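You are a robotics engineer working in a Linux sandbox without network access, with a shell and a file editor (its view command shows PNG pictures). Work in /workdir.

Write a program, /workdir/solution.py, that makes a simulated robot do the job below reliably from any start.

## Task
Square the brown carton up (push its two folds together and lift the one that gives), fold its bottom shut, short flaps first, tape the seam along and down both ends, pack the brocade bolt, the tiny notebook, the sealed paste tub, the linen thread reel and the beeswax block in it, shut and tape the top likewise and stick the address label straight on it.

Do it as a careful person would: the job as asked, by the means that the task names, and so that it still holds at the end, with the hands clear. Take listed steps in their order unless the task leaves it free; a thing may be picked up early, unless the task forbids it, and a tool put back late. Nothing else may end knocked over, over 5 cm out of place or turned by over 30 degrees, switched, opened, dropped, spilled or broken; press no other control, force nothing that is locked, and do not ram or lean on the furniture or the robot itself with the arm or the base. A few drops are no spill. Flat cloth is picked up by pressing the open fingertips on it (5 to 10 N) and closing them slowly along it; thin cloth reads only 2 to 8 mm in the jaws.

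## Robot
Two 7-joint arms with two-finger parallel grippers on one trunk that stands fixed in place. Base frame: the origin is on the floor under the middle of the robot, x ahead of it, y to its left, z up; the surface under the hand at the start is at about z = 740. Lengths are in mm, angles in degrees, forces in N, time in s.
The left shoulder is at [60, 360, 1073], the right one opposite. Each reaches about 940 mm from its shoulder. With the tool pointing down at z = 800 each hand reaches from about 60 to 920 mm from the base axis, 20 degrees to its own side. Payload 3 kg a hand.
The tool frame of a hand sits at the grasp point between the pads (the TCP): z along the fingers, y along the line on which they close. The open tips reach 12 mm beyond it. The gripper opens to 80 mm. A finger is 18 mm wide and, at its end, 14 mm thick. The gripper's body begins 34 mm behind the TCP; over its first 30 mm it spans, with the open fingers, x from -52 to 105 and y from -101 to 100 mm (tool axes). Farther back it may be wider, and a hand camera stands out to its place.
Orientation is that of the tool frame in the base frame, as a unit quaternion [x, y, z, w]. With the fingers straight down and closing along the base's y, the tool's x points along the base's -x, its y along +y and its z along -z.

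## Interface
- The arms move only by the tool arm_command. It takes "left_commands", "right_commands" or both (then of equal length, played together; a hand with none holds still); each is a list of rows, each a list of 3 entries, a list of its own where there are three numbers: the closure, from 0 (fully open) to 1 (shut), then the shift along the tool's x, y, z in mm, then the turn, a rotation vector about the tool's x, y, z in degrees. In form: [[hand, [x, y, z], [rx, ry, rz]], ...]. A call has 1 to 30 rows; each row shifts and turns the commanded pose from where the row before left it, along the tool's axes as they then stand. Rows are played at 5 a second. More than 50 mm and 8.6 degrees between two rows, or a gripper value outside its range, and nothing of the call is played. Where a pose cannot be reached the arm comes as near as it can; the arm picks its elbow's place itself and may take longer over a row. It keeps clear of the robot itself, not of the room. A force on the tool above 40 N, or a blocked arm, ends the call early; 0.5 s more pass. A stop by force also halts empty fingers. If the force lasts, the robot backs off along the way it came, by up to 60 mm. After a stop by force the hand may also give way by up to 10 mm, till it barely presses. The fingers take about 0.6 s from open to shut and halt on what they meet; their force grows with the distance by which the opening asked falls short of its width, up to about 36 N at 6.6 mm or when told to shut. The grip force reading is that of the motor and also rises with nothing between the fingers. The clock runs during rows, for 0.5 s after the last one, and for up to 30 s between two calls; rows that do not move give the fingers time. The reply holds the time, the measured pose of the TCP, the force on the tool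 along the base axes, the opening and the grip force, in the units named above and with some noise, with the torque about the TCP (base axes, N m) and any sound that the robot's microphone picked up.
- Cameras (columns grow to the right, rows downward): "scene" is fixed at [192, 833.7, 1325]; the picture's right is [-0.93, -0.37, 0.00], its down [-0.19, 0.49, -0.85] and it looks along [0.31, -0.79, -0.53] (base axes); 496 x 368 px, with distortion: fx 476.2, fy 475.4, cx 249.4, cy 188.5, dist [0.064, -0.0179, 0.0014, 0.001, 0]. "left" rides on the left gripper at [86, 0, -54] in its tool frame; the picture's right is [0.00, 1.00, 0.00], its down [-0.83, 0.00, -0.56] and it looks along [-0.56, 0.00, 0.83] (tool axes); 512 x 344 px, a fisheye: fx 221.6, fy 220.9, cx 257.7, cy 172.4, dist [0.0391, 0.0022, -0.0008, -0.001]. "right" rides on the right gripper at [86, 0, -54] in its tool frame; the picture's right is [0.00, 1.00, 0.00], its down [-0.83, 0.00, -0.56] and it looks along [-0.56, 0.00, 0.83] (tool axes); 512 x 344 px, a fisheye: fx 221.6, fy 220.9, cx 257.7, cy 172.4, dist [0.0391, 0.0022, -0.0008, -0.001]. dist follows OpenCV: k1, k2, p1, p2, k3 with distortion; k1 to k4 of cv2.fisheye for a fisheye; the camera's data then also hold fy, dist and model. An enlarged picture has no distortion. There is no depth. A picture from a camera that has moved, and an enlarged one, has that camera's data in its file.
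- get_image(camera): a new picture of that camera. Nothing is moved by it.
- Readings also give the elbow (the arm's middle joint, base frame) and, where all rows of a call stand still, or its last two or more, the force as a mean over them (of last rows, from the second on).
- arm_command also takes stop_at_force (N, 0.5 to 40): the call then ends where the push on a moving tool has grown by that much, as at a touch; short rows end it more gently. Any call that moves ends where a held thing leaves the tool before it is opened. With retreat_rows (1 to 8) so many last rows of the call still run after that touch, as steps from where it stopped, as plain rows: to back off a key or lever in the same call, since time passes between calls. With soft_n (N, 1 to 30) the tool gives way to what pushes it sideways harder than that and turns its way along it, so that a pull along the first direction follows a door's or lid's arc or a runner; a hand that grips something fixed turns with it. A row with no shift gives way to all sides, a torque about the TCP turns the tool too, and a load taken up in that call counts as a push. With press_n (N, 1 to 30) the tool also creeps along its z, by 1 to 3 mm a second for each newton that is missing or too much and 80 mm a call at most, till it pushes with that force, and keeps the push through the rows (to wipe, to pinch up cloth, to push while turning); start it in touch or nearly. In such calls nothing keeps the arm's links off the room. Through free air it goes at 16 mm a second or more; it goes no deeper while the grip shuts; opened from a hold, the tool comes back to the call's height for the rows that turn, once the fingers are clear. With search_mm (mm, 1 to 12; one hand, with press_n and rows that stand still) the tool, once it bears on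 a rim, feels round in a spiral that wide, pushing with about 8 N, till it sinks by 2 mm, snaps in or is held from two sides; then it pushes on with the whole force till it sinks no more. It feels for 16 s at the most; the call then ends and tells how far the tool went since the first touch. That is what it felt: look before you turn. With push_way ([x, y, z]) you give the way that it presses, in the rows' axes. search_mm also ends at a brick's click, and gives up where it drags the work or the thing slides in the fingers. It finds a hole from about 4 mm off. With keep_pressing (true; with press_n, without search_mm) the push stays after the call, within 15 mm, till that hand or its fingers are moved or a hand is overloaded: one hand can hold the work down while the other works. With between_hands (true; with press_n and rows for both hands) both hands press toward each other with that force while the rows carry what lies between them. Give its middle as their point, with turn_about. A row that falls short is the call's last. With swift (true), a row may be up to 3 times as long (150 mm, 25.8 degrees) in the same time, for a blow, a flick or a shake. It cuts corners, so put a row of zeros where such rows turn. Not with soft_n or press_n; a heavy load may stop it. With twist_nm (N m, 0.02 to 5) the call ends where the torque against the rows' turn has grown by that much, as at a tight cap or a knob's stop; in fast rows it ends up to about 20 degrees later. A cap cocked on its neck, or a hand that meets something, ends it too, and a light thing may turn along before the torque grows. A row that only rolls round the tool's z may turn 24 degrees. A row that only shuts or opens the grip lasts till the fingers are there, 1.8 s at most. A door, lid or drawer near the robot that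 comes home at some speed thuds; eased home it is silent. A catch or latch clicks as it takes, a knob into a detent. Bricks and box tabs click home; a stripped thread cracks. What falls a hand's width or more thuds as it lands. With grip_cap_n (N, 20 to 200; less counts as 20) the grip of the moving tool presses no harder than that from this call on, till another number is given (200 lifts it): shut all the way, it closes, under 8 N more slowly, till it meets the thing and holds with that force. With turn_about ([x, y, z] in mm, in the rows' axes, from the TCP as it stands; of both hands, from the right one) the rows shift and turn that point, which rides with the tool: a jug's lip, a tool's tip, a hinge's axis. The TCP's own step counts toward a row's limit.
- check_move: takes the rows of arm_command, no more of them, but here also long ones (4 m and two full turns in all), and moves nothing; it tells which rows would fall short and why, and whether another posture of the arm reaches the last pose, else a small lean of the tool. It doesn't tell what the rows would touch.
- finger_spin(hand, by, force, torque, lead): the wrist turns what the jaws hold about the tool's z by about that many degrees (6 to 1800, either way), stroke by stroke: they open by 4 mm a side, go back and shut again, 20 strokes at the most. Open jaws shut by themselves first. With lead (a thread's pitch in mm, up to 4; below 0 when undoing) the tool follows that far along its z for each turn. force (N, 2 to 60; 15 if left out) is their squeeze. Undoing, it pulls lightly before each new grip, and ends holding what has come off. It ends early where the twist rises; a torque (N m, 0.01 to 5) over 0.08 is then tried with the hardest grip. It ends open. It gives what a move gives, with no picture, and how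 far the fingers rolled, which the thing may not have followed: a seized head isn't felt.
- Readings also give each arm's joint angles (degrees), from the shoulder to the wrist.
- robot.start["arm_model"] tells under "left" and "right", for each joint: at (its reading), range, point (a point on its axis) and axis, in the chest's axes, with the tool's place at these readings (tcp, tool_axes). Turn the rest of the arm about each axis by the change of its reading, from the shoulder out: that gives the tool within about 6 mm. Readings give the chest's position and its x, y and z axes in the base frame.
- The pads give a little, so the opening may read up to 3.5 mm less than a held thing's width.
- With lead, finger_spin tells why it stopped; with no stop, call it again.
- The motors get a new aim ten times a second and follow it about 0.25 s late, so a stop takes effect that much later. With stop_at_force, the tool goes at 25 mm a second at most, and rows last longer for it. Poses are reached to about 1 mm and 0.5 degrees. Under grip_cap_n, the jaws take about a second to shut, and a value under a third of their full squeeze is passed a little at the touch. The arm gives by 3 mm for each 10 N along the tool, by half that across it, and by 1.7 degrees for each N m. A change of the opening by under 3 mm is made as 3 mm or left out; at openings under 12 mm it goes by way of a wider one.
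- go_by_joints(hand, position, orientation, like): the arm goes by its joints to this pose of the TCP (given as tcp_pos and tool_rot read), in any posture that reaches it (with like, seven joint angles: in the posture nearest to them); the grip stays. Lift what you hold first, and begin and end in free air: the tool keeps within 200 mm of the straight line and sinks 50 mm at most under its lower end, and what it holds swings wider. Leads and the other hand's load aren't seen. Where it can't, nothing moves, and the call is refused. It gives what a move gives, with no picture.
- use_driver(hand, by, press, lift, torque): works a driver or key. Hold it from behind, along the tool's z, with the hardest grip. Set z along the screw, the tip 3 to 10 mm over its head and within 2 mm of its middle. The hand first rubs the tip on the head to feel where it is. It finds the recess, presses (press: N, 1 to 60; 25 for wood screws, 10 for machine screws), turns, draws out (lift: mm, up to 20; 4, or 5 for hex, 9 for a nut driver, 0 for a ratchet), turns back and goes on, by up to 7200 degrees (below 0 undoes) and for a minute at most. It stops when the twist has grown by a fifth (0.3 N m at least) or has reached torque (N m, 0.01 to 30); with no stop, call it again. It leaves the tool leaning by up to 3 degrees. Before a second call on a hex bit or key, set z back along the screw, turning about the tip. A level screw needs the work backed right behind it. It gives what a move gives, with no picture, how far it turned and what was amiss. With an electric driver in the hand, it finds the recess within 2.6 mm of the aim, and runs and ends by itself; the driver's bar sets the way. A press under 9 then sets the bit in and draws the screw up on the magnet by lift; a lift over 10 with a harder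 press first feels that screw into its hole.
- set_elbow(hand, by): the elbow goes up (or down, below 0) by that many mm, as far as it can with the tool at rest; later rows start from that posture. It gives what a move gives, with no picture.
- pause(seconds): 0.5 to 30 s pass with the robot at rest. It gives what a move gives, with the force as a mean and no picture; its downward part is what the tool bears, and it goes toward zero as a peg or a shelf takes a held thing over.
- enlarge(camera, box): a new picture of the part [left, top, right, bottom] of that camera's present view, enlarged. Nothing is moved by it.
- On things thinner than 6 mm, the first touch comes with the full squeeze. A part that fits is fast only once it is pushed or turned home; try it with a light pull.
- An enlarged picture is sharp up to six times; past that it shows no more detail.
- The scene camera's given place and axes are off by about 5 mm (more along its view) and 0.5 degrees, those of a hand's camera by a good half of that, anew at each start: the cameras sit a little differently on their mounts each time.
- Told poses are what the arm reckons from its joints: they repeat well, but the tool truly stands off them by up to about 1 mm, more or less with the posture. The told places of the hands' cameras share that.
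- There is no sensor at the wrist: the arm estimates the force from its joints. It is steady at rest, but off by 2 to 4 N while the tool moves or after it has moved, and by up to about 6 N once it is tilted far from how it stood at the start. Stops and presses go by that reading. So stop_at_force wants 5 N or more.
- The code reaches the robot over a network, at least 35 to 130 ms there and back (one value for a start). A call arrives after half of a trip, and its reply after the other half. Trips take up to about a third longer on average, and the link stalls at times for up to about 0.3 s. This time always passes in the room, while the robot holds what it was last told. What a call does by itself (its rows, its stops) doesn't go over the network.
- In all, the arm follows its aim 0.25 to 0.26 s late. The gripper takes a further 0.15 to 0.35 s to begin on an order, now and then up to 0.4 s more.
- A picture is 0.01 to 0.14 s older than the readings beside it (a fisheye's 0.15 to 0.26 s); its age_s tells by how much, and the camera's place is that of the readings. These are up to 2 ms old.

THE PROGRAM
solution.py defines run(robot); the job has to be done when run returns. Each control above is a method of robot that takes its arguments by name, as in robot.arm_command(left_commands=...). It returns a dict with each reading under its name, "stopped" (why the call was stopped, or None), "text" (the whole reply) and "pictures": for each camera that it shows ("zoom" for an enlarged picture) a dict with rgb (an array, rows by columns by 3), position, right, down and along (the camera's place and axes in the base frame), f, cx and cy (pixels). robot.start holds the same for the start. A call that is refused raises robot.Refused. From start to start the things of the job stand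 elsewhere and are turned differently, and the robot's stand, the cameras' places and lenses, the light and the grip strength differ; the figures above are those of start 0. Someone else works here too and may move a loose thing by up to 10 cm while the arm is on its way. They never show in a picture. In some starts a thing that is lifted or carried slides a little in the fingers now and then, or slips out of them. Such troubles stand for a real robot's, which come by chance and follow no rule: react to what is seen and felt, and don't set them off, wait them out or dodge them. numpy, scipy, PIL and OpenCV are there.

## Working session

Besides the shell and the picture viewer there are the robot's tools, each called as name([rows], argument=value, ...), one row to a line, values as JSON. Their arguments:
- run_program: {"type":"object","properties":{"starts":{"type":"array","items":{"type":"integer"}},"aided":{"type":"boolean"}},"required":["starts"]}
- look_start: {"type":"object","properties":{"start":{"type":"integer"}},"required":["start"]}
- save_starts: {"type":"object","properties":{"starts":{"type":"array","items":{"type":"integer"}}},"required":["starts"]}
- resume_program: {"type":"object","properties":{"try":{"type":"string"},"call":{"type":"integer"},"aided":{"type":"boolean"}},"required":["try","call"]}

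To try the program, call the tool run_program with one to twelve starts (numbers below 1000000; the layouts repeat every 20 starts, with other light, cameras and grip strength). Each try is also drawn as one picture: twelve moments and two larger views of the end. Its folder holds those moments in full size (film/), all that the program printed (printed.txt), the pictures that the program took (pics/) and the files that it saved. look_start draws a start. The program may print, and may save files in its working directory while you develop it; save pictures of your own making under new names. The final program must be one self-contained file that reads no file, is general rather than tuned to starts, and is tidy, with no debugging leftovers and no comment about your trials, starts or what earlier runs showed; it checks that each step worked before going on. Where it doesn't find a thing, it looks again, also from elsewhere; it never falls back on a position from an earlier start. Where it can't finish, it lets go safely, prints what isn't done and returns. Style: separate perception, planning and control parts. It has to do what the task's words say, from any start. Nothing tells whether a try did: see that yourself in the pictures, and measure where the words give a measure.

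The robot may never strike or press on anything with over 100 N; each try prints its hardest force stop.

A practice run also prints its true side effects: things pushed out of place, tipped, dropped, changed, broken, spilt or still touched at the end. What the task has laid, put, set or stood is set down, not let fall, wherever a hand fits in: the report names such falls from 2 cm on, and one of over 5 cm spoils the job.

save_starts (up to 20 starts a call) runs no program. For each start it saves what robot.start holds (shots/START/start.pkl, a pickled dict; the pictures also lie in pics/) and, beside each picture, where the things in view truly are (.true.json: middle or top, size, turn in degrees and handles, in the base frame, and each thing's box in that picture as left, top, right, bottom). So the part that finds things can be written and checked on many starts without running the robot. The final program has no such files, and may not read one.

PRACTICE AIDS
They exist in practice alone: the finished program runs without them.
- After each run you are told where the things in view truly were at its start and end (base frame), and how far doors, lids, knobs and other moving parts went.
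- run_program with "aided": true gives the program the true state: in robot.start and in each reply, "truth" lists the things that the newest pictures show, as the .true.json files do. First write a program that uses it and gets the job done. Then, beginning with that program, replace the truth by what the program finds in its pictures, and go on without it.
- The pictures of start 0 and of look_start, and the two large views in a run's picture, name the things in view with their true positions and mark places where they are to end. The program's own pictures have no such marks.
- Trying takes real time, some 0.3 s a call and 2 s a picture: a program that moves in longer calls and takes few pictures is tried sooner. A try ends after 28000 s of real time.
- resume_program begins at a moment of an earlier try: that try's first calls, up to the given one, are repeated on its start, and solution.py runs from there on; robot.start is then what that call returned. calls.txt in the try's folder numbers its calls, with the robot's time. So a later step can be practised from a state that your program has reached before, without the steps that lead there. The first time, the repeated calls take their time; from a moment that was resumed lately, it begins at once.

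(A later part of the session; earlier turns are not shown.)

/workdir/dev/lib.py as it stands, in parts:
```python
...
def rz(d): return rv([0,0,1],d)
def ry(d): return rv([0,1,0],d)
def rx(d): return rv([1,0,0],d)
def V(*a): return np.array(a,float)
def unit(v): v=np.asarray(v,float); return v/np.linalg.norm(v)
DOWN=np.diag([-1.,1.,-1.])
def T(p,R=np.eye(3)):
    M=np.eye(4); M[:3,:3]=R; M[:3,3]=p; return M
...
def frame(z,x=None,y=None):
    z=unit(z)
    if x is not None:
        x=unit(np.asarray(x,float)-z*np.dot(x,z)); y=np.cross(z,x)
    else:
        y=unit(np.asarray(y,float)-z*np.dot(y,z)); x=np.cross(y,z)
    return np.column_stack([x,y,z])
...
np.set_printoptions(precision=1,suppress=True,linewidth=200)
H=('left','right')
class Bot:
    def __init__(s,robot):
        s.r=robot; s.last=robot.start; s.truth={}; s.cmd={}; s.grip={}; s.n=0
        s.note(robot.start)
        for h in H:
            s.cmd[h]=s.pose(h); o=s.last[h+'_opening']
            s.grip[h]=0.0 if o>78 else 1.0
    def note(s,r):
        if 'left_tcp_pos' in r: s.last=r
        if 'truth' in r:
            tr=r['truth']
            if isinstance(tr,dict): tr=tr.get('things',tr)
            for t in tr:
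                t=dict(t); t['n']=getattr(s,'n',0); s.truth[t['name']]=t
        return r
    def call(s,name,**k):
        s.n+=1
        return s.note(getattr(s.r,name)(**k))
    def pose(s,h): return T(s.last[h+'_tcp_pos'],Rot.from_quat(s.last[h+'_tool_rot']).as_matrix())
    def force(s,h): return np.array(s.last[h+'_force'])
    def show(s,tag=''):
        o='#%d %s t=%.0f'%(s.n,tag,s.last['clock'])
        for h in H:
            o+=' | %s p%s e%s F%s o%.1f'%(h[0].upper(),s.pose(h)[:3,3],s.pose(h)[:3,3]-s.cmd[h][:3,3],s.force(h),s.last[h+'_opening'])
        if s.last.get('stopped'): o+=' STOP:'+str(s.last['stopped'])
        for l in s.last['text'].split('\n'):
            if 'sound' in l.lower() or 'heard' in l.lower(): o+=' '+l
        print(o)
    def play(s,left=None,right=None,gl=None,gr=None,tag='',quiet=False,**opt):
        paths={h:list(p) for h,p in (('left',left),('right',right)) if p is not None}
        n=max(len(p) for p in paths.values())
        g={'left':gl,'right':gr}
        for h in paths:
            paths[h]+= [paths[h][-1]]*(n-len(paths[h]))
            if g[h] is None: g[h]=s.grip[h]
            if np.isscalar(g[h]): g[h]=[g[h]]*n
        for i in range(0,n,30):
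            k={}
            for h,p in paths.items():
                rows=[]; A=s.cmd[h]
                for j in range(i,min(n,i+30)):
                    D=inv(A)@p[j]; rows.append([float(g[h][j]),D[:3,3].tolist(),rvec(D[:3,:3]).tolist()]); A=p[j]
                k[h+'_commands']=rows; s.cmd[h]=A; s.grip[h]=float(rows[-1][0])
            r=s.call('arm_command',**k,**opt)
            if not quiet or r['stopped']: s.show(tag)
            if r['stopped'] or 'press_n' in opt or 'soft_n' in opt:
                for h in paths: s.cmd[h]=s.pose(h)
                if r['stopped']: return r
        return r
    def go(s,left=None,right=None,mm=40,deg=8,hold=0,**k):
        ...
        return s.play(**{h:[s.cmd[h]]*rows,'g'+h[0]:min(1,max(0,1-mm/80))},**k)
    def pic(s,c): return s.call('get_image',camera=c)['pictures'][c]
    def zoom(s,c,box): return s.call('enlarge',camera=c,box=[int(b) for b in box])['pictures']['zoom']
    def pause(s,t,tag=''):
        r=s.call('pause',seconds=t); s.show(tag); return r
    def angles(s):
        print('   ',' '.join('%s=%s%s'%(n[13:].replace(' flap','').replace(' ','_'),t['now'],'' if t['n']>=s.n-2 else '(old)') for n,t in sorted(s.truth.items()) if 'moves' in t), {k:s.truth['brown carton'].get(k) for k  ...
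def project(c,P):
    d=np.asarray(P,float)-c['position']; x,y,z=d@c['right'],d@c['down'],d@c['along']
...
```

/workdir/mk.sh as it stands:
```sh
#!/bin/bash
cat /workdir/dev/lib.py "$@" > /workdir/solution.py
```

View /tmp/m.png

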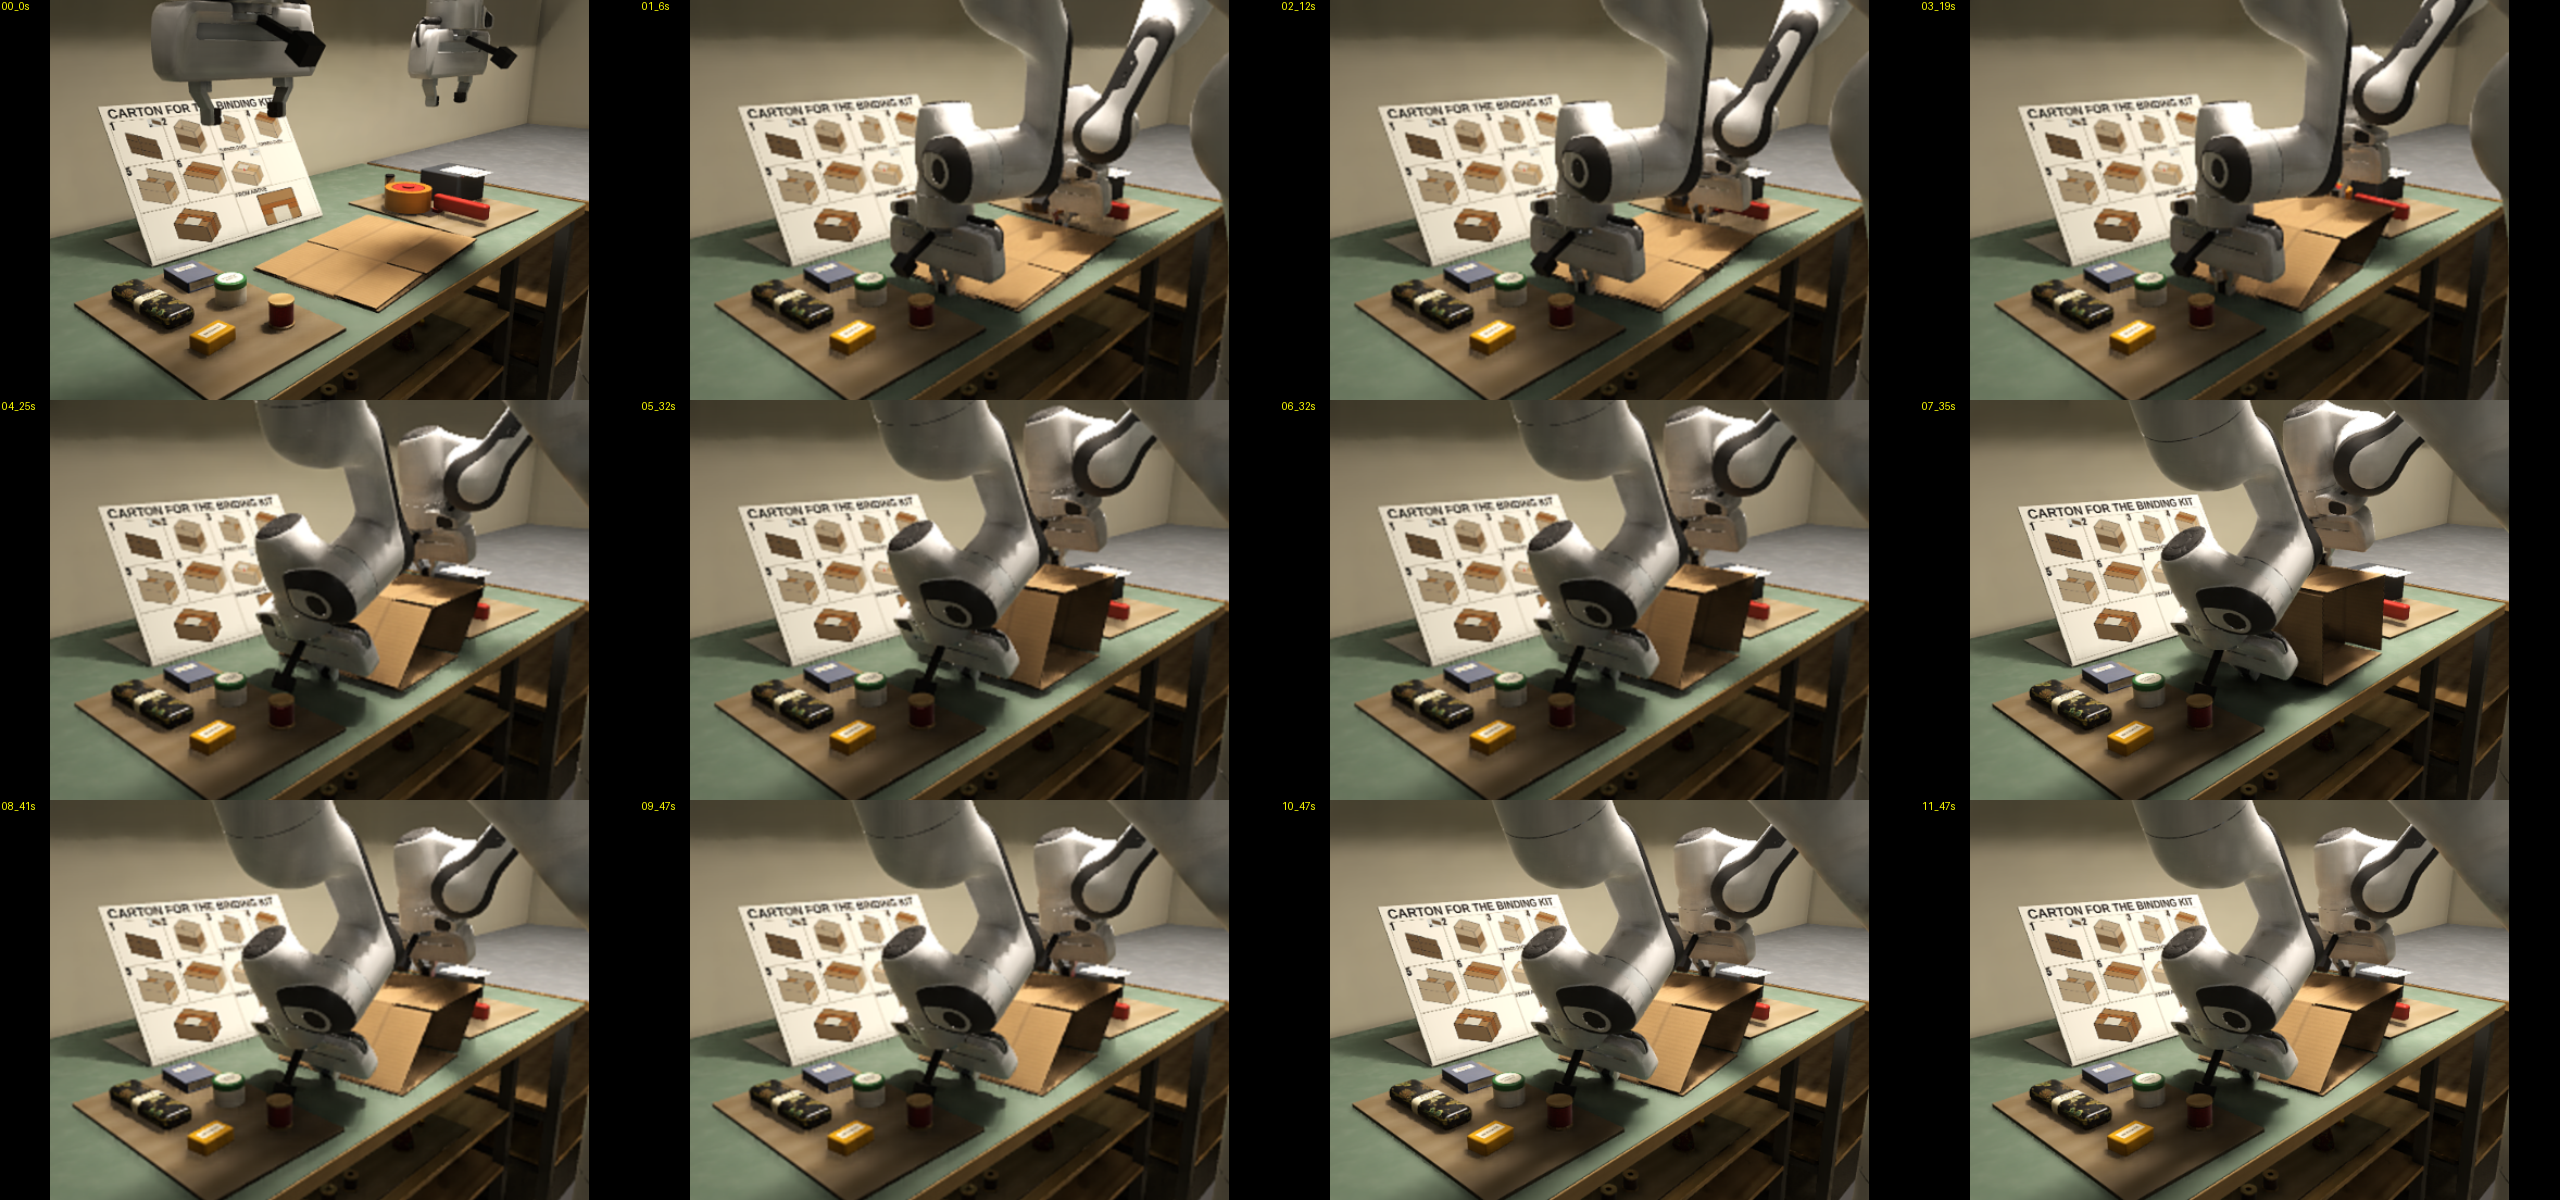

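```bash
cd /workdir; tail -18 runs/007_start8/calls.txt | tr '\n' ';'; cat >> dev/lib.py <<'E'
def carton_frame(b):
    t=b.truth['brown carton']; return T([t['centre'][0],t['centre'][1],740],rz(t['yaw']))
E
cat > dev/e6.py <<'E'
def run(robot):
    t0=time.time()
    b=Bot(robot)
    b.pic('scene'); b.angles()
    b.go(right=T([0,-10,40])@b.cmd['right'],left=T([0,5,10])@b.cmd['left'],mm=40); b.angles()
    b.pause(0.5); b.angles()
    b.pause(3); b.angles()
    b.go(left=[T([0,20,60])@b.cmd['left'],T([450,330,950],DOWN)]); b.angles()
    C=carton_frame(b); a=b.truth['brown carton left wall']['now']
    c,n=math.cos(math.radians(a)),math.sin(math.radians(a))
    hz=3+150*n; uc=150*c
    RL=frame([0,0,-1],x=[0,-1,0])
    def P(ang,r=55,lift=0):
        an=math.radians(ang); return C@T([uc,-52-r*math.cos(an),hz+3+12-r*math.sin(an)+lift],RL)
    b.go(right=[T([0,0,40])@b.cmd['right'],P(0,55,60),P(0,55,5)]); b.pic('scene'); b.angles()
    for ang in (15,30):
        b.go(right=P(ang),mm=10,hold=2); b.angles()
        b.go(right=P(0,55,5),hold=1); b.angles()
    b.pause(2); b.angles()
    print(time.time()-t0)
E
./mk.sh dev/e6.py
```

```text
15 16.3 s arm_command;16 19.1 s arm_command;17 20.4 s arm_command;18 22.1 s arm_command;19 23.6 s arm_command;20 25.2 s arm_command;21 26.8 s arm_command;22 28.4 s arm_command;23 31.8 s arm_command;24 33.4 s arm_command;25 35.0 s arm_command;26 35.0 s get_image;27 36.7 s arm_command;28 38.2 s arm_command;29 39.3 s arm_command;30 41.3 s arm_command;31 46.9 s pause;32 47.0 s get_image;
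```

resume_program(try="007_start8", call=25, aided=true)

```text
start 8: the program ran to its end; ended at 56 s after 12 calls; force stops 3, the hardest at 40 N; side effects: none; picture: runs/008_start8/film.png
truly, at the start (base frame, mm): brown carton middle [559.0, 103.0, 742.0], turned -85.0 degrees; brocade bolt middle [663.0, 420.0, 758.0], turned -89.0 degrees; brown carton inside top [514.0, 99.0, 818.0], turned -85.0 degrees; tiny notebook middle [707.0, 324.0, 755.0], turned -95.0 degrees; sealed paste tub middle [602.0, 326.0, 765.0], turned -91.0 degrees; linen thread reel middle [496.0, 323.0, 765.0], turned -91.0 degrees; beeswax block middle [523.0, 418.0, 756.0], turned -83.0 degrees; address label middle [614.0, -414.0, 821.0], turned -95.0 degrees; brown carton back bottom flap middle [482.0, -54.0, 751.0], turned to 0.0 degrees (shut 90.0, open 0.0); brown carton right bottom flap middle [489.0, -89.0, 744.0], turned to -0.0 degrees (shut 90.0, open 0.0); brown carton back wall middle [571.0, -47.0, 751.0], turned to 178.0 degrees (shut 90.0, open 0.0); goods board middle [597.0, 376.0, 743.0], turned -91.0 degrees; brown carton front bottom flap middle [470.0, 96.0, 742.0], turned to 0.0 degrees (shut 90.0, open 0.0); brown carton back top flap middle [659.0, -40.0, 751.0], turned to 0.0 degrees (shut 90.0, open 0.0); brown carton left bottom flap middle [471.0, 131.0, 748.0], turned to 0.0 degrees (shut 90.0, open 0.0); brown carton left wall middle [556.0, 138.0, 748.0], turned to 2.0 degrees (shut 90.0, open 0.0)
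truly, at the end (base frame, mm): brown carton middle [572.0, 46.0, 742.0], turned -89.0 degrees; brocade bolt middle [664.0, 423.0, 758.0], turned -89.0 degrees; brown carton inside top [527.0, 45.0, 818.0], turned -89.0 degrees; tiny notebook middle [707.0, 327.0, 755.0], turned -95.0 degrees; sealed paste tub middle [602.0, 329.0, 765.0], turned -91.0 degrees; linen thread reel middle [497.0, 326.0, 765.0], turned -91.0 degrees; beeswax block middle [524.0, 421.0, 756.0], turned -83.0 degrees; address label middle [614.0, -414.0, 821.0], turned -95.0 degrees; brown carton back bottom flap middle [485.0, -95.0, 800.0], turned to 0.5 degrees (shut 90.0, open 0.0); brown carton right bottom flap middle [490.0, -136.0, 769.0], turned to -0.0 degrees (shut 90.0, open 0.0); brown carton back wall middle [574.0, -94.0, 800.0], turned to 158.6 degrees (shut 90.0, open 0.0); brown carton front bottom flap middle [483.0, 44.0, 742.0], turned to 0.0 degrees (shut 90.0, open 0.0); brown carton left bottom flap middle [486.0, 85.0, 773.0], turned to 0.0 degrees (shut 90.0, open 0.0); brown carton back top flap middle [663.0, -92.0, 800.0], turned to 0.1 degrees (shut 90.0, open 0.0); brown carton left wall middle [571.0, 87.0, 773.0], turned to 21.4 degrees (shut 90.0, open 0.0); goods board middle [598.0, 379.0, 743.0], turned -91.0 degrees
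truly, parts that move: brown carton back bottom flap turns from 90 (shut) to 0 (open) degrees: 0 at the start, 0 to 0.5 on the way, 0.5 at the end; brown carton right bottom flap turns from 90 (shut) to 0 (open) degrees: -0 at the start, -0 to -0 on the way, -0 at the end; brown carton back wall turns from 90 (shut) to 0 (open) degrees: 178 at the start, 81.7 to 178 on the way, 158.6 at the end; brown carton front bottom flap turns from 90 (shut) to 0 (open) degrees: 0 at the start, 0 to 0 on the way, 0 at the end; brown carton back top flap turns from 90 (shut) to 0 (open) degrees: 0 at the start, 0 to 0.1 on the way, 0.1 at the end; brown carton left bottom flap turns from 90 (shut) to 0 (open) degrees: 0 at the start, 0 to 0 on the way, 0 at the end; brown carton left wall turns from 90 (shut) to 0 (open) degrees: 2 at the start, 2 to 98.3 on the way, 21.4 at the end; brown carton left top flap turns from 90 (shut) to 0 (open) degrees: 0 at the start, 0 to 0 on the way, 0 at the end
[-1.1  1.3 -1.4] o0.0
    back_bottom=0.1 back_top=0.1 back_wall=141.8 front_bottom=0.0 front_top=0.0 left_bottom=0.0 left_top=0.0 left_wall=38.2 right_bottom=-0.0 right_wall=38.2 {'centre': [562.0, 34.0, 742.0], 'yaw': -85.0, 'tilt': 0, 'n': 5}
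#6  t=48 | L p[450.9 323.3 952.3] e[ 0.9 -6.7  2.3] F[ 0.5 -1.9  1.3] o0.0 | R p[463.  -94.2 846.4] e[-2.7 -1.4 -9.4] F[-1.6  0.6  1.9] o0.0
    back_bottom=0.5 back_top=0.1 back_wall=144.5 front_bottom=0.0 front_top=0.0 left_bottom=0.0 left_top=0.0 left_wall=35.5 right_bottom=-0.0 right_wall=35.5 {'centre': [563.0, 36.0, 742.0], 'yaw': -85.0, 'tilt': 0, 'n': 7}
#8  t=49 | L p[450.9 323.4 952.2] e[ 0.9 -6.6  2.2] F[ 0.9 -1.7  1.1] o0.0 | R p[464.4 -94.5 827.7] e[-3.1 -1.9 -8.8] F[-0.6  1.8  0.4] o0.0
    back_bottom=0.5 back_top=0.1 back_wall=153.1 front_bottom=0.0 front_top=0.0 left_bottom=0.0 left_top=0.0(old) left_wall=26.9 right_bottom=-0.0 right_wall=26.9 {'centre': [567.0, 42.0, 742.0], 'yaw': -88.0, 'tilt': 0, 'n': 8}
#9  t=50 | L p[450.9 323.3 952.2] e[ 0.9 -6.7  2.2] F[ 0.9 -1.2  1.2] o0.0 | R p[462.9 -93.9 846.3] e[-2.8 -1.1 -9.5] F[0.7 1.6 0. ] o0.0
    back_bottom=0.5 back_top=0.1 back_wall=153.1 front_bottom=0.0 front_top=0.0(old) left_bottom=0.0 left_top=0.0(old) left_wall=26.9 right_bottom=-0.0 right_wall=26.9 {'centre': [567.0, 42.0, 742.0], 'yaw': -88.0, 'tilt': 0, 'n': 9}
#10  t=52 | L p[450.9 323.4 952.3] e[ 0.9 -6.6  2.3] F[ 0.8 -1.3  1.3] o0.0 | R p[469.7 -93.7 814.6] e[-3.3 -1.6 -8.7] F[0.1 0.2 1.1] o0.0
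    back_bottom=0.5 back_top=0.1 back_wall=158.6 front_bottom=0.0 front_top=0.0(old) left_bottom=0.0 left_top=0.0(old) left_wall=21.4 right_bottom=-0.0 right_wall=21.4 {'centre': [572.0, 46.0, 742.0], 'yaw': -89.0, 'tilt': 0, 'n': 10}
#11  t=53 | L p[450.9 323.3 952.2] e[ 0.9 -6.7  2.2] F[ 0.3 -1.2  0.3] o0.0 | R p[462.5 -94.2 846.7] e[-3.2 -1.4 -9.1] F[ 0.1  1.7 -0.3] o0.0
    back_bottom=0.5 back_top=0.1 back_wall=158.6 front_bottom=0.0 front_top=0.0(old) left_bottom=0.0 left_top=0.0(old) left_wall=21.4 right_bottom=-0.0 right_wall=21.4 {'centre': [572.0, 46.0, 742.0], 'yaw': -89.0, 'tilt': 0, 'n': 11}
#12  t=56 | L p[450.8 323.4 952.3] e[ 0.8 -6.6  2.3] F[ 0.3 -1.3  0.4] o0.0 | R p[462.4 -94.2 846.7] e[-3.3 -1.4 -9.1] F[ 0.   1.5 -0.4] o0.0
    back_bottom=0.5 back_top=0.1 back_wall=158.6 front_bottom=0.0 front_top=0.0(old) left_bottom=0.0 left_top=0.0(old) left_wall=21.4 right_bottom=-0.0 right_wall=21.4 {'centre': [572.0, 46.0, 742.0], 'yaw': -89.0, 'tilt': 0, 'n': 12}
31.701271533966064
```

```bash
cd /workdir; D=$(ls -d runs/*/ | tail -1); echo $D; cut -c1-250 $D/printed.txt | head -14
```

```text
runs/008_start8/
    back_bottom=0.0 back_top=0.0 back_wall=81.7 front_top=0.0 left_bottom=0.0 left_top=0.0 left_wall=98.3 right_bottom=-0.0 right_wall=98.3 {'centre': [565.0, 22.0, 748.0], 'yaw': -85.0, 'tilt': 3, 'n': 1}
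#2  t=36 | L p[554.2 159.  764. ] e[-1.1 -4.8 -1. ] F[0.6 0.8 0.2] o0.0 | R p[574.5 -90.6 937.5] e[-2.3 -0.4 -9.7] F[-2.1  1.8 -0.3] o0.0
    back_bottom=0.1 back_top=0.1 back_wall=140.6 front_bottom=0.0 front_top=0.0 left_bottom=0.0 left_top=0.0 left_wall=39.4 right_bottom=-0.0 right_wall=39.4 {'centre': [562.0, 34.0, 742.0], 'yaw': -85.0, 'tilt': 0, 'n': 2}
#3  t=37 | L p[554.3 159.2 763.8] e[-1.  -4.6 -1.2] F[0.6 0.9 0.2] o0.0 | R p[574.7 -90.8 937.4] e[-2.1 -0.6 -9.8] F[-2.1  1.9 -0.4] o0.0
    back_bottom=0.1 back_top=0.1 back_wall=141.8 front_bottom=0.0 front_top=0.0 left_bottom=0.0 left_top=0.0 left_wall=38.2 right_bottom=-0.0 right_wall=38.2 {'centre': [562.0, 34.0, 742.0], 'yaw': -85.0, 'tilt': 0, 'n': 3}
#4  t=41 | L p[554.3 159.2 763.8] e[-1.  -4.6 -1.2] F[0.7 1.  0.3] o0.0 | R p[574.7 -90.8 937.4] e[-2.1 -0.6 -9.8] F[-2.1  1.9 -0.4] o0.0
    back_bottom=0.1 back_top=0.1 back_wall=141.8 front_bottom=0.0 front_top=0.0 left_bottom=0.0 left_top=0.0 left_wall=38.2 right_bottom=-0.0(old) right_wall=38.2 {'centre': [562.0, 34.0, 742.0], 'yaw': -85.0, 'tilt': 0, 'n': 4}
#5  t=44 | L p[451.  323.8 952. ] e[ 1.  -6.2  2. ] F[ 0.6 -0.5  0.5] o0.0 | R p[574.9 -90.8 937.3] e[-1.9 -0.6 -9.9] F[-1.1  1.3 -1.4] o0.0
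    back_bottom=0.1 back_top=0.1 back_wall=141.8 front_bottom=0.0 front_top=0.0 left_bottom=0.0 left_top=0.0 left_wall=38.2 right_bottom=-0.0 right_wall=38.2 {'centre': [562.0, 34.0, 742.0], 'yaw': -85.0, 'tilt': 0, 'n': 5}
#6  t=48 | L p[450.9 323.3 952.3] e[ 0.9 -6.7  2.3] F[ 0.5 -1.9  1.3] o0.0 | R p[463.  -94.2 846.4] e[-2.7 -1.4 -9.4] F[-1.6  0.6  1.9] o0.0
    back_bottom=0.5 back_top=0.1 back_wall=144.5 front_bottom=0.0 front_top=0.0 left_bottom=0.0 left_top=0.0 left_wall=35.5 right_bottom=-0.0 right_wall=35.5 {'centre': [563.0, 36.0, 742.0], 'yaw': -85.0, 'tilt': 0, 'n': 7}
#8  t=49 | L p[450.9 323.4 952.2] e[ 0.9 -6.6  2.2] F[ 0.9 -1.7  1.1] o0.0 | R p[464.4 -94.5 827.7] e[-3.1 -1.9 -8.8] F[-0.6  1.8  0.4] o0.0
    back_bottom=0.5 back_top=0.1 back_wall=153.1 front_bottom=0.0 front_top=0.0 left_bottom=0.0 left_top=0.0(old) left_wall=26.9 right_bottom=-0.0 right_wall=26.9 {'centre': [567.0, 42.0, 742.0], 'yaw': -88.0, 'tilt': 0, 'n': 8}
#9  t=50 | L p[450.9 323.3 952.2] e[ 0.9 -6.7  2.2] F[ 0.9 -1.2  1.2] o0.0 | R p[462.9 -93.9 846.3] e[-2.8 -1.1 -9.5] F[0.7 1.6 0. ] o0.0
```

```bash
cd /workdir; python3 - <<'E'
s=open('dev/lib.py').read()
s=s.replace("""            s.grip[h]=0.0 if o>78 else 1.0
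""","""            s.grip[h]=0.0 if o>78 else 1.0
        s.log={}; s.mem={}; s.t0=time.time()
        if RESUME:
            s.n,s.log=RESUME[0],pickle.loads(RESUME[1]); cmd,grip,mem=s.log[s.n]
            s.cmd={h:np.array(v) for h,v in cmd.items()}; s.grip=dict(grip); s.mem=pickle.loads(mem)
            for t in s.truth.values(): t['n']=s.n
    def keep(s):
        s.log[s.n]=({h:v.tolist() for h,v in s.cmd.items()},dict(s.grip),pickle.dumps(s.mem))
""")
s=s.replace("""        s.n+=1
        return s.note""","""        s.n+=1
        return s.note""")
s=s.replace("""    def play(s,left=None""","""    def play(s,left=None""")
s=s.replace("""            k={}
            for h,p in paths.items():""","""            k={}; s.keep()
            for h,p in paths.items():""")
s=s.replace("def pic(s,c): return","def pic(s,c): s.keep(); return").replace("def zoom(s,c,box): return","def zoom(s,c,box): s.keep(); return").replace("r=s.call('pause'","s.keep(); r=s.call('pause'")
s=s.replace("H=('left','right')","H=('left','right')\nRESUME=None#R")
s=s.replace("""    def angles(s):
        print('   ',' '.join('%s=%s%s'%(n[13:].replace(' flap','').replace(' ','_'),t['now'],'' if t['n']>=s.n-2 else '(old)') for n,t in sorted(s.truth.items()) if 'moves' in t), {k:s.truth['brown carton'].get(k) for k in ('centre','yaw','tilt','n')} if 'brown carton' in s.truth else '')""",
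"""    def angles(s):
        c=s.truth.get('brown carton',{})
        print('     ',' '.join('%s=%.0f%s'%(''.join(w[0] for w in n.split()[2:4]),t['now'],'' if t['n']>=s.n else '?') for n,t in sorted(s.truth.items()) if 'moves' in t and n[13:] not in ('back wall',)), c.get('centre'),c.get('yaw'),c.get('tilt'))""")
s=s.replace("""o+=' | %s p%s e%s F%s o%.1f'%(h[0].upper(),s.pose(h)[:3,3],s.pose(h)[:3,3]-s.cmd[h][:3,3],s.force(h),s.last[h+'_opening'])""",
"""o+=' |%s e(%.0f %.0f %.0f) F(%.0f %.0f %.0f) o%.0f'%(h[0].upper(),*(s.pose(h)[:3,3]-s.cmd[h][:3,3]),*s.force(h),s.last[h+'_opening'])""")
s+='''
def at(F,p,R,pt=(0,0,0)):
    """pose with tool point pt at p and orientation R, both in frame F"""
    return F@T(np.asarray(p,float)-R@np.asarray(pt,float),R)
def sind(a): return math.sin(math.radians(a))
def cosd(a): return math.cos(math.radians(a))
def run(robot):
    b=Bot(robot)
    try: main(b)
    except Exception:
        import traceback; print(traceback.format_exc()[-900:])
    b.keep(); pickle.dump(b.log,open('state.pkl','wb')); print('real %.0f s'%(time.time()-b.t0))
'''
open('dev/lib.py','w').write(s)
E
cat > mk.sh <<'E'
#!/usr/bin/env python3
import sys,pickle,glob
src=open('/workdir/dev/lib.py').read(); a=sys.argv[1:]
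if a[0]=='-r':
    d=glob.glob('/workdir/runs/%03d_*'%int(a[1]))[0]; n=int(a[2]); a=a[3:]
    log=pickle.load(open(d+'/state.pkl','rb')); log={k:v for k,v in log.items() if k<=n}
    src=src.replace('RESUME=None#R','RESUME=(%d,%r)'%(n,pickle.dumps(log))); print('resume',d,n)
open('/workdir/solution.py','w').write(src+''.join(open(f).read() for f in a))
E
cat > dev/e7.py <<'E'
def square(b):
    C=carton_frame(b)
    RL=frame([0,0,-1],x=[-1,0,0]); RR=frame([0,0,-1],x=[1,0,0])
    def L(u,z): return at(C,[u,0,z],RL)
    def Rr(a,uh,d,tilt):
        P=V(uh+220+150*cosd(a)+3*sind(a),0,3+150*sind(a)-3*cosd(a)); dg=unit(P-V(uh,0,0))
        return at(C,P-d*dg,ry(-tilt)@RR,[-9,0,6.5])
    b.go(left=[L(-128,120),L(-128,14),L(-121,11)],right=[at(C,[276,0,120],ry(-8)@RR),Rr(2,-110,-9,8)@T([0,0,-2]),Rr(2,-110,-3,8)@T([0,0,-1.5])],gl=1,gr=1,mm=50,hold=1)
    b.go(left=L(-113,11),right=Rr(2,-110,6,8)@T([0,0,-1.5]),mm=4,hold=1); b.angles()
    b.go(right=[Rr(a,-110,6,8)@T([0,0,-1.5]) for a in (4,6,9,12)],hold=1); b.angles()
    if b.truth['brown carton left wall']['now']<5: return None
    b.go(left=[L(-117,11.5),L(-117,12.5),L(-117,14)],right=[Rr(a,-110,3,8) for a in (16,20,25)]); b.angles()
    def uh(a): return max(-110,-119+52-55/math.tan(math.radians(a))+3/sind(a))
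    b.go(right=[Rr(a,uh(a),2,8+(a-25)/65*22) for a in range(30,91,5)],hold=1); b.angles()
    return C,uh(90)+110
def main(b):
    b.pic('scene')
    r=square(b)
    if r is None: return
    C,s=r; C=C@T([s,0,0]); b.mem['C']=C
    b.pic('scene'); b.angles()
    RL=frame([0,0,-1],x=[-1,0,0])
    b.go(left=[T(C[:3,0]*-25+V(0,0,20))@b.cmd['left'],at(C,[-190,0,150],ry(-10)@RL),at(C,[-140,0,190],ry(-30)@RL,[0,0,12]),at(C,[-90,0,165],ry(-30)@RL,[0,0,12])],gl=0.4,mm=50); b.angles()
    b.go(left=at(C,[-90,0,156],ry(-30)@RL,[0,0,12]),mm=4,hold=2); b.angles()
    RD=frame([0,0,-1],x=[0,-1,0])
    def P(ang,r=35,lift=0,pitch=0):
        return at(C,[60,-52-r*cosd(ang)-lift*sind(ang),153+lift*cosd(ang)-r*sind(ang)],rx(pitch)@RD,[0,0,4])
    b.go(right=[T(C[:3,0]*20+V(0,0,40))@b.cmd['right'],P(0,35,50),P(0,35,16)],mm=50); b.pic('scene'); b.angles()
    for ang in (45,90,120):
        b.go(right=[P(x,35,12,max(0,x-75)) for x in range(15,ang+1,15)],hold=1,tag=str(ang)); b.angles()
        b.go(right=[P(x,35,14,max(0,x-75)) for x in range(ang-15,-1,-15)],hold=1); b.angles()
    b.pause(2); b.angles()
    b.go(left=T([0,0,40])@b.cmd['left'],hold=3); b.pic('scene'); b.angles()
E
./mk.sh dev/e7.py
```

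```text
(no output)
```

run_program(starts=[8,3,13], aided=true)

```text
start 8: the program ran to its end; ended at 7 s after 4 calls; force stops 1, the hardest at 40 N; side effects: kit carton is still touched; kit carton back is still touched; kit carton left is still touched; picture: runs/009_start8/film.png
truly, at the start (base frame, mm): brown carton middle [559.0, 103.0, 742.0], turned -85.0 degrees; brocade bolt middle [663.0, 420.0, 758.0], turned -89.0 degrees; brown carton inside top [514.0, 99.0, 818.0], turned -85.0 degrees; tiny notebook middle [707.0, 324.0, 755.0], turned -95.0 degrees; sealed paste tub middle [602.0, 326.0, 765.0], turned -91.0 degrees; linen thread reel middle [496.0, 323.0, 765.0], turned -91.0 degrees; beeswax block middle [523.0, 418.0, 756.0], turned -83.0 degrees; address label middle [614.0, -414.0, 821.0], turned -95.0 degrees; brown carton back bottom flap middle [482.0, -54.0, 751.0], turned to 0.0 degrees (shut 90.0, open 0.0); brown carton right bottom flap middle [489.0, -89.0, 744.0], turned to -0.0 degrees (shut 90.0, open 0.0); brown carton back wall middle [571.0, -47.0, 751.0], turned to 178.0 degrees (shut 90.0, open 0.0); goods board middle [597.0, 376.0, 743.0], turned -91.0 degrees; brown carton front bottom flap middle [470.0, 96.0, 742.0], turned to 0.0 degrees (shut 90.0, open 0.0); brown carton back top flap middle [659.0, -40.0, 751.0], turned to 0.0 degrees (shut 90.0, open 0.0); brown carton left bottom flap middle [471.0, 131.0, 748.0], turned to 0.0 degrees (shut 90.0, open 0.0); brown carton left wall middle [556.0, 138.0, 748.0], turned to 2.0 degrees (shut 90.0, open 0.0)
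truly, at the end (base frame, mm): brown carton middle [557.0, 103.0, 749.0], turned -85.0 degrees; brocade bolt middle [663.0, 420.0, 758.0], turned -89.0 degrees; brown carton inside top [513.0, 104.0, 825.0], turned -85.0 degrees; tiny notebook middle [707.0, 324.0, 755.0], turned -95.0 degrees; sealed paste tub middle [602.0, 326.0, 765.0], turned -91.0 degrees; linen thread reel middle [496.0, 323.0, 765.0], turned -91.0 degrees; beeswax block middle [523.0, 418.0, 756.0], turned -83.0 degrees; address label middle [614.0, -414.0, 821.0], turned -95.0 degrees; brown carton left wall middle [554.0, 138.0, 753.0], turned to 2.0 degrees (shut 90.0, open 0.0); brown carton right wall middle [573.0, -81.0, 764.0], turned to 2.0 degrees (shut 90.0, open 0.0); brown carton left top flap middle [639.0, 145.0, 753.0], turned to 0.0 degrees (shut 90.0, open 0.0); brown carton right top flap middle [658.0, -74.0, 764.0], turned to -0.0 degrees (shut 90.0, open 0.0); brown carton back wall middle [570.0, -46.0, 768.0], turned to 178.0 degrees (shut 90.0, open 0.0); brown carton left bottom flap middle [470.0, 131.0, 753.0], turned to 0.0 degrees (shut 90.0, open 0.0); brown carton right bottom flap middle [489.0, -88.0, 764.0], turned to -0.0 degrees (shut 90.0, open 0.0); red tape gun middle [637.0, -262.0, 775.0], turned -5.0 degrees
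truly, parts that move: brown carton back bottom flap turns from 90 (shut) to 0 (open) degrees: 0 at the start, 0 to 0 on the way, 0 at the end; brown carton right bottom flap turns from 90 (shut) to 0 (open) degrees: -0 at the start, -0 to -0 on the way, -0 at the end; brown carton back wall turns from 90 (shut) to 0 (open) degrees: 178 at the start, 178 to 178 on the way, 178 at the end; brown carton front bottom flap turns from 90 (shut) to 0 (open) degrees: 0 at the start, 0 to 0 on the way, 0 at the end; brown carton back top flap turns from 90 (shut) to 0 (open) degrees: 0 at the start, 0 to 0 on the way, 0 at the end; brown carton left bottom flap turns from 90 (shut) to 0 (open) degrees: 0 at the start, 0 to 0 on the way, 0 at the end; brown carton left wall turns from 90 (shut) to 0 (open) degrees: 2 at the start, 2 to 2 on the way, 2 at the end; brown carton left top flap turns from 90 (shut) to 0 (open) degrees: 0 at the start, 0 to 0 on the way, 0 at the end
#2  t=4 |L e(0 1 1) F(-1 -0 0) o8 |R e(-0 0 0) F(0 1 -1) o0 STOP:stopped in row 17 (left hand): the force on the tool passed its limit at 40 N (the readings are from after the stop); the commanded pose is now the measured one
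#3  t=6 |L e(0 5 1) F(-2 15 5) o0 |R e(1 -7 1) F(0 -15 0) o0
      bb=0? bt=0 fb=0? ft=0 lb=0 lt=0 lw=2 rb=-0 [558.0, 102.0, 742.0] -85.0 0
#4  t=7 |L e(0 6 1) F(-2 16 5) o0 |R e(1 -9 -1) F(1 -16 -2) o0
      bb=0? bt=0 fb=0? ft=0 lb=0 lt=0 lw=2 rb=-0 [557.0, 103.0, 749.0] -85.0 4
real 16 s

start 3: the program ran to its end; ended at 7 s after 4 calls; force stops 1, the hardest at 40 N; side effects: kit carton is still touched; kit carton back is still touched; kit carton left is still touched; picture: runs/009_start3/film.png
truly, at the start (base frame, mm): brown carton middle [514.0, 154.0, 742.0], turned -93.0 degrees; brocade bolt middle [597.0, 565.0, 758.0], turned -66.0 degrees; brown carton inside top [470.0, 156.0, 818.0], turned -93.0 degrees; tiny notebook middle [674.0, 493.0, 755.0], turned -72.0 degrees; sealed paste tub middle [576.0, 454.0, 765.0], turned -68.0 degrees; linen thread reel middle [481.0, 410.0, 765.0], turned -68.0 degrees; beeswax block middle [469.0, 508.0, 756.0], turned -60.0 degrees; address label middle [494.0, -366.0, 821.0], turned -89.0 degrees; brown carton back top flap middle [596.0, 0.0, 751.0], turned to 0.0 degrees (shut 90.0, open 0.0); brown carton back wall middle [507.0, 4.0, 751.0], turned to 178.0 degrees (shut 90.0, open 0.0); brown carton front top flap middle [603.0, 149.0, 742.0], turned to 0.0 degrees (shut 90.0, open 0.0); brown carton back bottom flap middle [419.0, 8.0, 751.0], turned to 0.0 degrees (shut 90.0, open 0.0); brown carton left top flap middle [601.0, 185.0, 748.0], turned to 0.0 degrees (shut 90.0, open 0.0); carton leaflet middle [834.0, 72.0, 873.0], turned -95.0 degrees; brown carton left wall middle [516.0, 189.0, 748.0], turned to 2.0 degrees (shut 90.0, open 0.0); red tape gun middle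 [501.0, -212.0, 775.0], turned 1.0 degrees
truly, at the end (base frame, mm): brown carton middle [515.0, 156.0, 749.0], turned -93.0 degrees; brocade bolt middle [597.0, 565.0, 758.0], turned -66.0 degrees; brown carton inside top [471.0, 163.0, 826.0], turned -93.0 degrees; tiny notebook middle [674.0, 493.0, 755.0], turned -72.0 degrees; sealed paste tub middle [576.0, 454.0, 765.0], turned -68.0 degrees; linen thread reel middle [481.0, 410.0, 765.0], turned -68.0 degrees; beeswax block middle [469.0, 508.0, 756.0], turned -60.0 degrees; address label middle [494.0, -366.0, 821.0], turned -89.0 degrees; brown carton left wall middle [517.0, 191.0, 753.0], turned to 2.0 degrees (shut 90.0, open 0.0); brown carton right wall middle [506.0, -29.0, 764.0], turned to 2.0 degrees (shut 90.0, open 0.0); red tape gun middle [501.0, -212.0, 775.0], turned 1.0 degrees; brown carton right bottom flap middle [421.0, -24.0, 764.0], turned to -0.0 degrees (shut 90.0, open 0.0); brown carton left top flap middle [602.0, 187.0, 753.0], turned to 0.0 degrees (shut 90.0, open 0.0); brown carton back wall middle [508.0, 7.0, 768.0], turned to 178.0 degrees (shut 90.0, open 0.0); brown carton left bottom flap middle [432.0, 195.0, 753.0], turned to 0.0 degrees (shut 90.0, open 0.0); brown carton right top flap middle [591.0, -33.0, 764.0], turned to -0.0 degrees (shut 90.0, open 0.0)
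truly, parts that move: brown carton back top flap turns from 90 (shut) to 0 (open) degrees: 0 at the start, 0 to 0 on the way, 0 at the end; brown carton back wall turns from 90 (shut) to 0 (open) degrees: 178 at the start, 178 to 178 on the way, 178 at the end; brown carton front top flap turns from 90 (shut) to 0 (open) degrees: 0 at the start, 0 to 0 on the way, 0 at the end; brown carton back bottom flap turns from 90 (shut) to 0 (open) degrees: 0 at the start, 0 to 0 on the way, 0 at the end; brown carton left top flap turns from 90 (shut) to 0 (open) degrees: 0 at the start, 0 to 0 on the way, 0 at the end; brown carton left wall turns from 90 (shut) to 0 (open) degrees: 2 at the start, 2 to 2 on the way, 2 at the end; brown carton left bottom flap turns from 90 (shut) to 0 (open) degrees: 0 at the start, 0 to 0 on the way, 0 at the end; brown carton front bottom flap turns from 90 (shut) to 0 (open) degrees: 0 at the start, 0 to 0 on the way, 0 at the end
#2  t=4 |L e(-1 5 2) F(0 -1 -1) o0 |R e(-1 -6 -1) F(-2 -2 -0) o10 STOP:stopped in row 17 (right hand): the force on the tool passed its limit at 40 N (the readings are from after the stop); the commanded pose is now the measured one
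#3  t=6 |L e(1 6 1) F(-1 14 3) o0 |R e(1 -6 -0) F(-2 -16 1) o0
      bb=0 bt=0? fb=0 ft=0 lb=0 lt=0 lw=2 [515.0, 155.0, 742.0] -93.0 0
#4  t=7 |L e(1 6 0) F(0 16 0) o0 |R e(-0 -6 -1) F(0 -15 -0) o0
      bb=0 bt=0? fb=0 ft=0 lb=0 lt=0 lw=2 [515.0, 156.0, 749.0] -93.0 4
real 15 s

start 13: the program ran to its end; ended at 7 s after 4 calls; force stops 1, the hardest at 40 N; side effects: kit carton is still touched; kit carton right is still touched; kit carton back is still touched; kit carton left is still touched; picture: runs/009_start13/film.png
truly, at the start (base frame, mm): brown carton middle [538.0, 124.0, 742.0], turned -106.0 degrees; brocade bolt middle [594.0, 387.0, 758.0], turned 179.0 degrees; brown carton inside top [495.0, 136.0, 818.0], turned -106.0 degrees; tiny notebook middle [497.0, 347.0, 755.0], turned 173.0 degrees; sealed paste tub middle [502.0, 451.0, 765.0], turned 177.0 degrees; linen thread reel middle [503.0, 557.0, 765.0], turned 177.0 degrees; beeswax block middle [596.0, 527.0, 756.0], turned -175.0 degrees; address label middle [548.0, -416.0, 821.0], turned -92.0 degrees; brown carton back wall middle [497.0, -20.0, 751.0], turned to 178.0 degrees (shut 90.0, open 0.0); brown carton back bottom flap middle [411.0, 4.0, 751.0], turned to 0.0 degrees (shut 90.0, open 0.0); brown carton right bottom flap middle [405.0, -30.0, 744.0], turned to -0.0 degrees (shut 90.0, open 0.0); brown carton back top flap middle [582.0, -45.0, 751.0], turned to 0.0 degrees (shut 90.0, open 0.0); brown carton front bottom flap middle [453.0, 149.0, 742.0], turned to 0.0 degrees (shut 90.0, open 0.0); brown carton front top flap middle [623.0, 99.0, 742.0], turned to 0.0 degrees (shut 90.0, open 0.0); brown carton left wall middle [548.0, 158.0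, 748.0], turned to 2.0 degrees (shut 90.0, open 0.0); red tape gun middle [563.0, -263.0, 775.0], turned -2.0 degrees
truly, at the end (base frame, mm): brown carton middle [538.0, 125.0, 750.0], turned -106.0 degrees; brocade bolt middle [594.0, 387.0, 758.0], turned 179.0 degrees; brown carton inside top [496.0, 142.0, 827.0], turned -106.0 degrees; tiny notebook middle [497.0, 347.0, 755.0], turned 173.0 degrees; sealed paste tub middle [502.0, 451.0, 765.0], turned 177.0 degrees; linen thread reel middle [503.0, 557.0, 765.0], turned 177.0 degrees; beeswax block middle [596.0, 527.0, 756.0], turned -175.0 degrees; address label middle [548.0, -416.0, 821.0], turned -92.0 degrees; brown carton left wall middle [548.0, 159.0, 754.0], turned to 2.0 degrees (shut 90.0, open 0.0); brown carton right wall middle [487.0, -52.0, 764.0], turned to 2.0 degrees (shut 90.0, open 0.0); brown carton back wall middle [497.0, -18.0, 768.0], turned to 178.0 degrees (shut 90.0, open 0.0); brown carton left top flap middle [630.0, 136.0, 755.0], turned to 0.0 degrees (shut 90.0, open 0.0); brown carton right bottom flap middle [406.0, -29.0, 764.0], turned to -0.0 degrees (shut 90.0, open 0.0); brown carton left bottom flap middle [466.0, 183.0, 754.0], turned to 0.0 degrees (shut 90.0, open 0.0); brown carton right top flap middle [569.0, -76.0, 764.0], turned to -0.0 degrees (shut 90.0, open 0.0); brown carton back bottom flap middle [412.0, 6.0, 768.0], turned to 0.0 degrees (shut 90.0, open 0.0)
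truly, parts that move: brown carton back wall turns from 90 (shut) to 0 (open) degrees: 178 at the start, 178 to 178 on the way, 178 at the end; brown carton back bottom flap turns from 90 (shut) to 0 (open) degrees: 0 at the start, 0 to 0 on the way, 0 at the end; brown carton right bottom flap turns from 90 (shut) to 0 (open) degrees: -0 at the start, -0 to -0 on the way, -0 at the end; brown carton back top flap turns from 90 (shut) to 0 (open) degrees: 0 at the start, 0 to 0 on the way, 0 at the end; brown carton front bottom flap turns from 90 (shut) to 0 (open) degrees: 0 at the start, 0 to 0 on the way, 0 at the end; brown carton front top flap turns from 90 (shut) to 0 (open) degrees: 0 at the start, 0 to 0 on the way, 0 at the end; brown carton left wall turns from 90 (shut) to 0 (open) degrees: 2 at the start, 2 to 2 on the way, 2 at the end; brown carton left bottom flap turns from 90 (shut) to 0 (open) degrees: 0 at the start, 0 to 0 on the way, 0 at the end
#2  t=4 |L e(1 2 2) F(-0 -3 -1) o10 |R e(-0 -0 -0) F(1 -2 -2) o0 STOP:stopped in row 19 (left hand): the force on the tool passed its limit at 40 N (the readings are from after the stop); the commanded pose is now the measured one
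#3  t=6 |L e(2 6 2) F(6 14 4) o0 |R e(-2 -5 -1) F(-3 -13 -0) o0
      bb=0 bt=0 fb=0? ft=0 lb=0 lt=0 lw=2 rb=-0 [538.0, 125.0, 743.0] -106.0 0
#4  t=7 |L e(2 6 2) F(5 15 6) o0 |R e(-2 -6 -1) F(-4 -14 -1) o0
      bb=0 bt=0 fb=0? ft=0 lb=0 lt=0 lw=2 rb=-0 [538.0, 125.0, 750.0] -106.0 3
real 16 s
```

```bash
cd /workdir; ls runs; for d in $(ls -d runs/*/ | tail -3); do echo $d; cut -c1-170 $d/printed.txt; done
```

```text
002_start8
003_start0
004_start8
005_start8
006_start8
007_start8
008_start8
009_start13
009_start3
009_start8
runs/009_start13/
#2  t=4 |L e(1 2 2) F(-0 -3 -1) o10 |R e(-0 -0 -0) F(1 -2 -2) o0 STOP:stopped in row 19 (left hand): the force on the tool passed its limit at 40 N (the readings are from
#3  t=6 |L e(2 6 2) F(6 14 4) o0 |R e(-2 -5 -1) F(-3 -13 -0) o0
      bb=0 bt=0 fb=0? ft=0 lb=0 lt=0 lw=2 rb=-0 [538.0, 125.0, 743.0] -106.0 0
#4  t=7 |L e(2 6 2) F(5 15 6) o0 |R e(-2 -6 -1) F(-4 -14 -1) o0
      bb=0 bt=0 fb=0? ft=0 lb=0 lt=0 lw=2 rb=-0 [538.0, 125.0, 750.0] -106.0 3
real 16 s
runs/009_start3/
#2  t=4 |L e(-1 5 2) F(0 -1 -1) o0 |R e(-1 -6 -1) F(-2 -2 -0) o10 STOP:stopped in row 17 (right hand): the force on the tool passed its limit at 40 N (the readings are fr
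#3  t=6 |L e(1 6 1) F(-1 14 3) o0 |R e(1 -6 -0) F(-2 -16 1) o0
      bb=0 bt=0? fb=0 ft=0 lb=0 lt=0 lw=2 [515.0, 155.0, 742.0] -93.0 0
#4  t=7 |L e(1 6 0) F(0 16 0) o0 |R e(-0 -6 -1) F(0 -15 -0) o0
      bb=0 bt=0? fb=0 ft=0 lb=0 lt=0 lw=2 [515.0, 156.0, 749.0] -93.0 4
real 15 s
runs/009_start8/
#2  t=4 |L e(0 1 1) F(-1 -0 0) o8 |R e(-0 0 0) F(0 1 -1) o0 STOP:stopped in row 17 (left hand): the force on the tool passed its limit at 40 N (the readings are from afte
#3  t=6 |L e(0 5 1) F(-2 15 5) o0 |R e(1 -7 1) F(0 -15 0) o0
      bb=0? bt=0 fb=0? ft=0 lb=0 lt=0 lw=2 rb=-0 [558.0, 102.0, 742.0] -85.0 0
#4  t=7 |L e(0 6 1) F(-2 16 5) o0 |R e(1 -9 -1) F(1 -16 -2) o0
      bb=0? bt=0 fb=0? ft=0 lb=0 lt=0 lw=2 rb=-0 [557.0, 103.0, 749.0] -85.0 4
real 16 s
```

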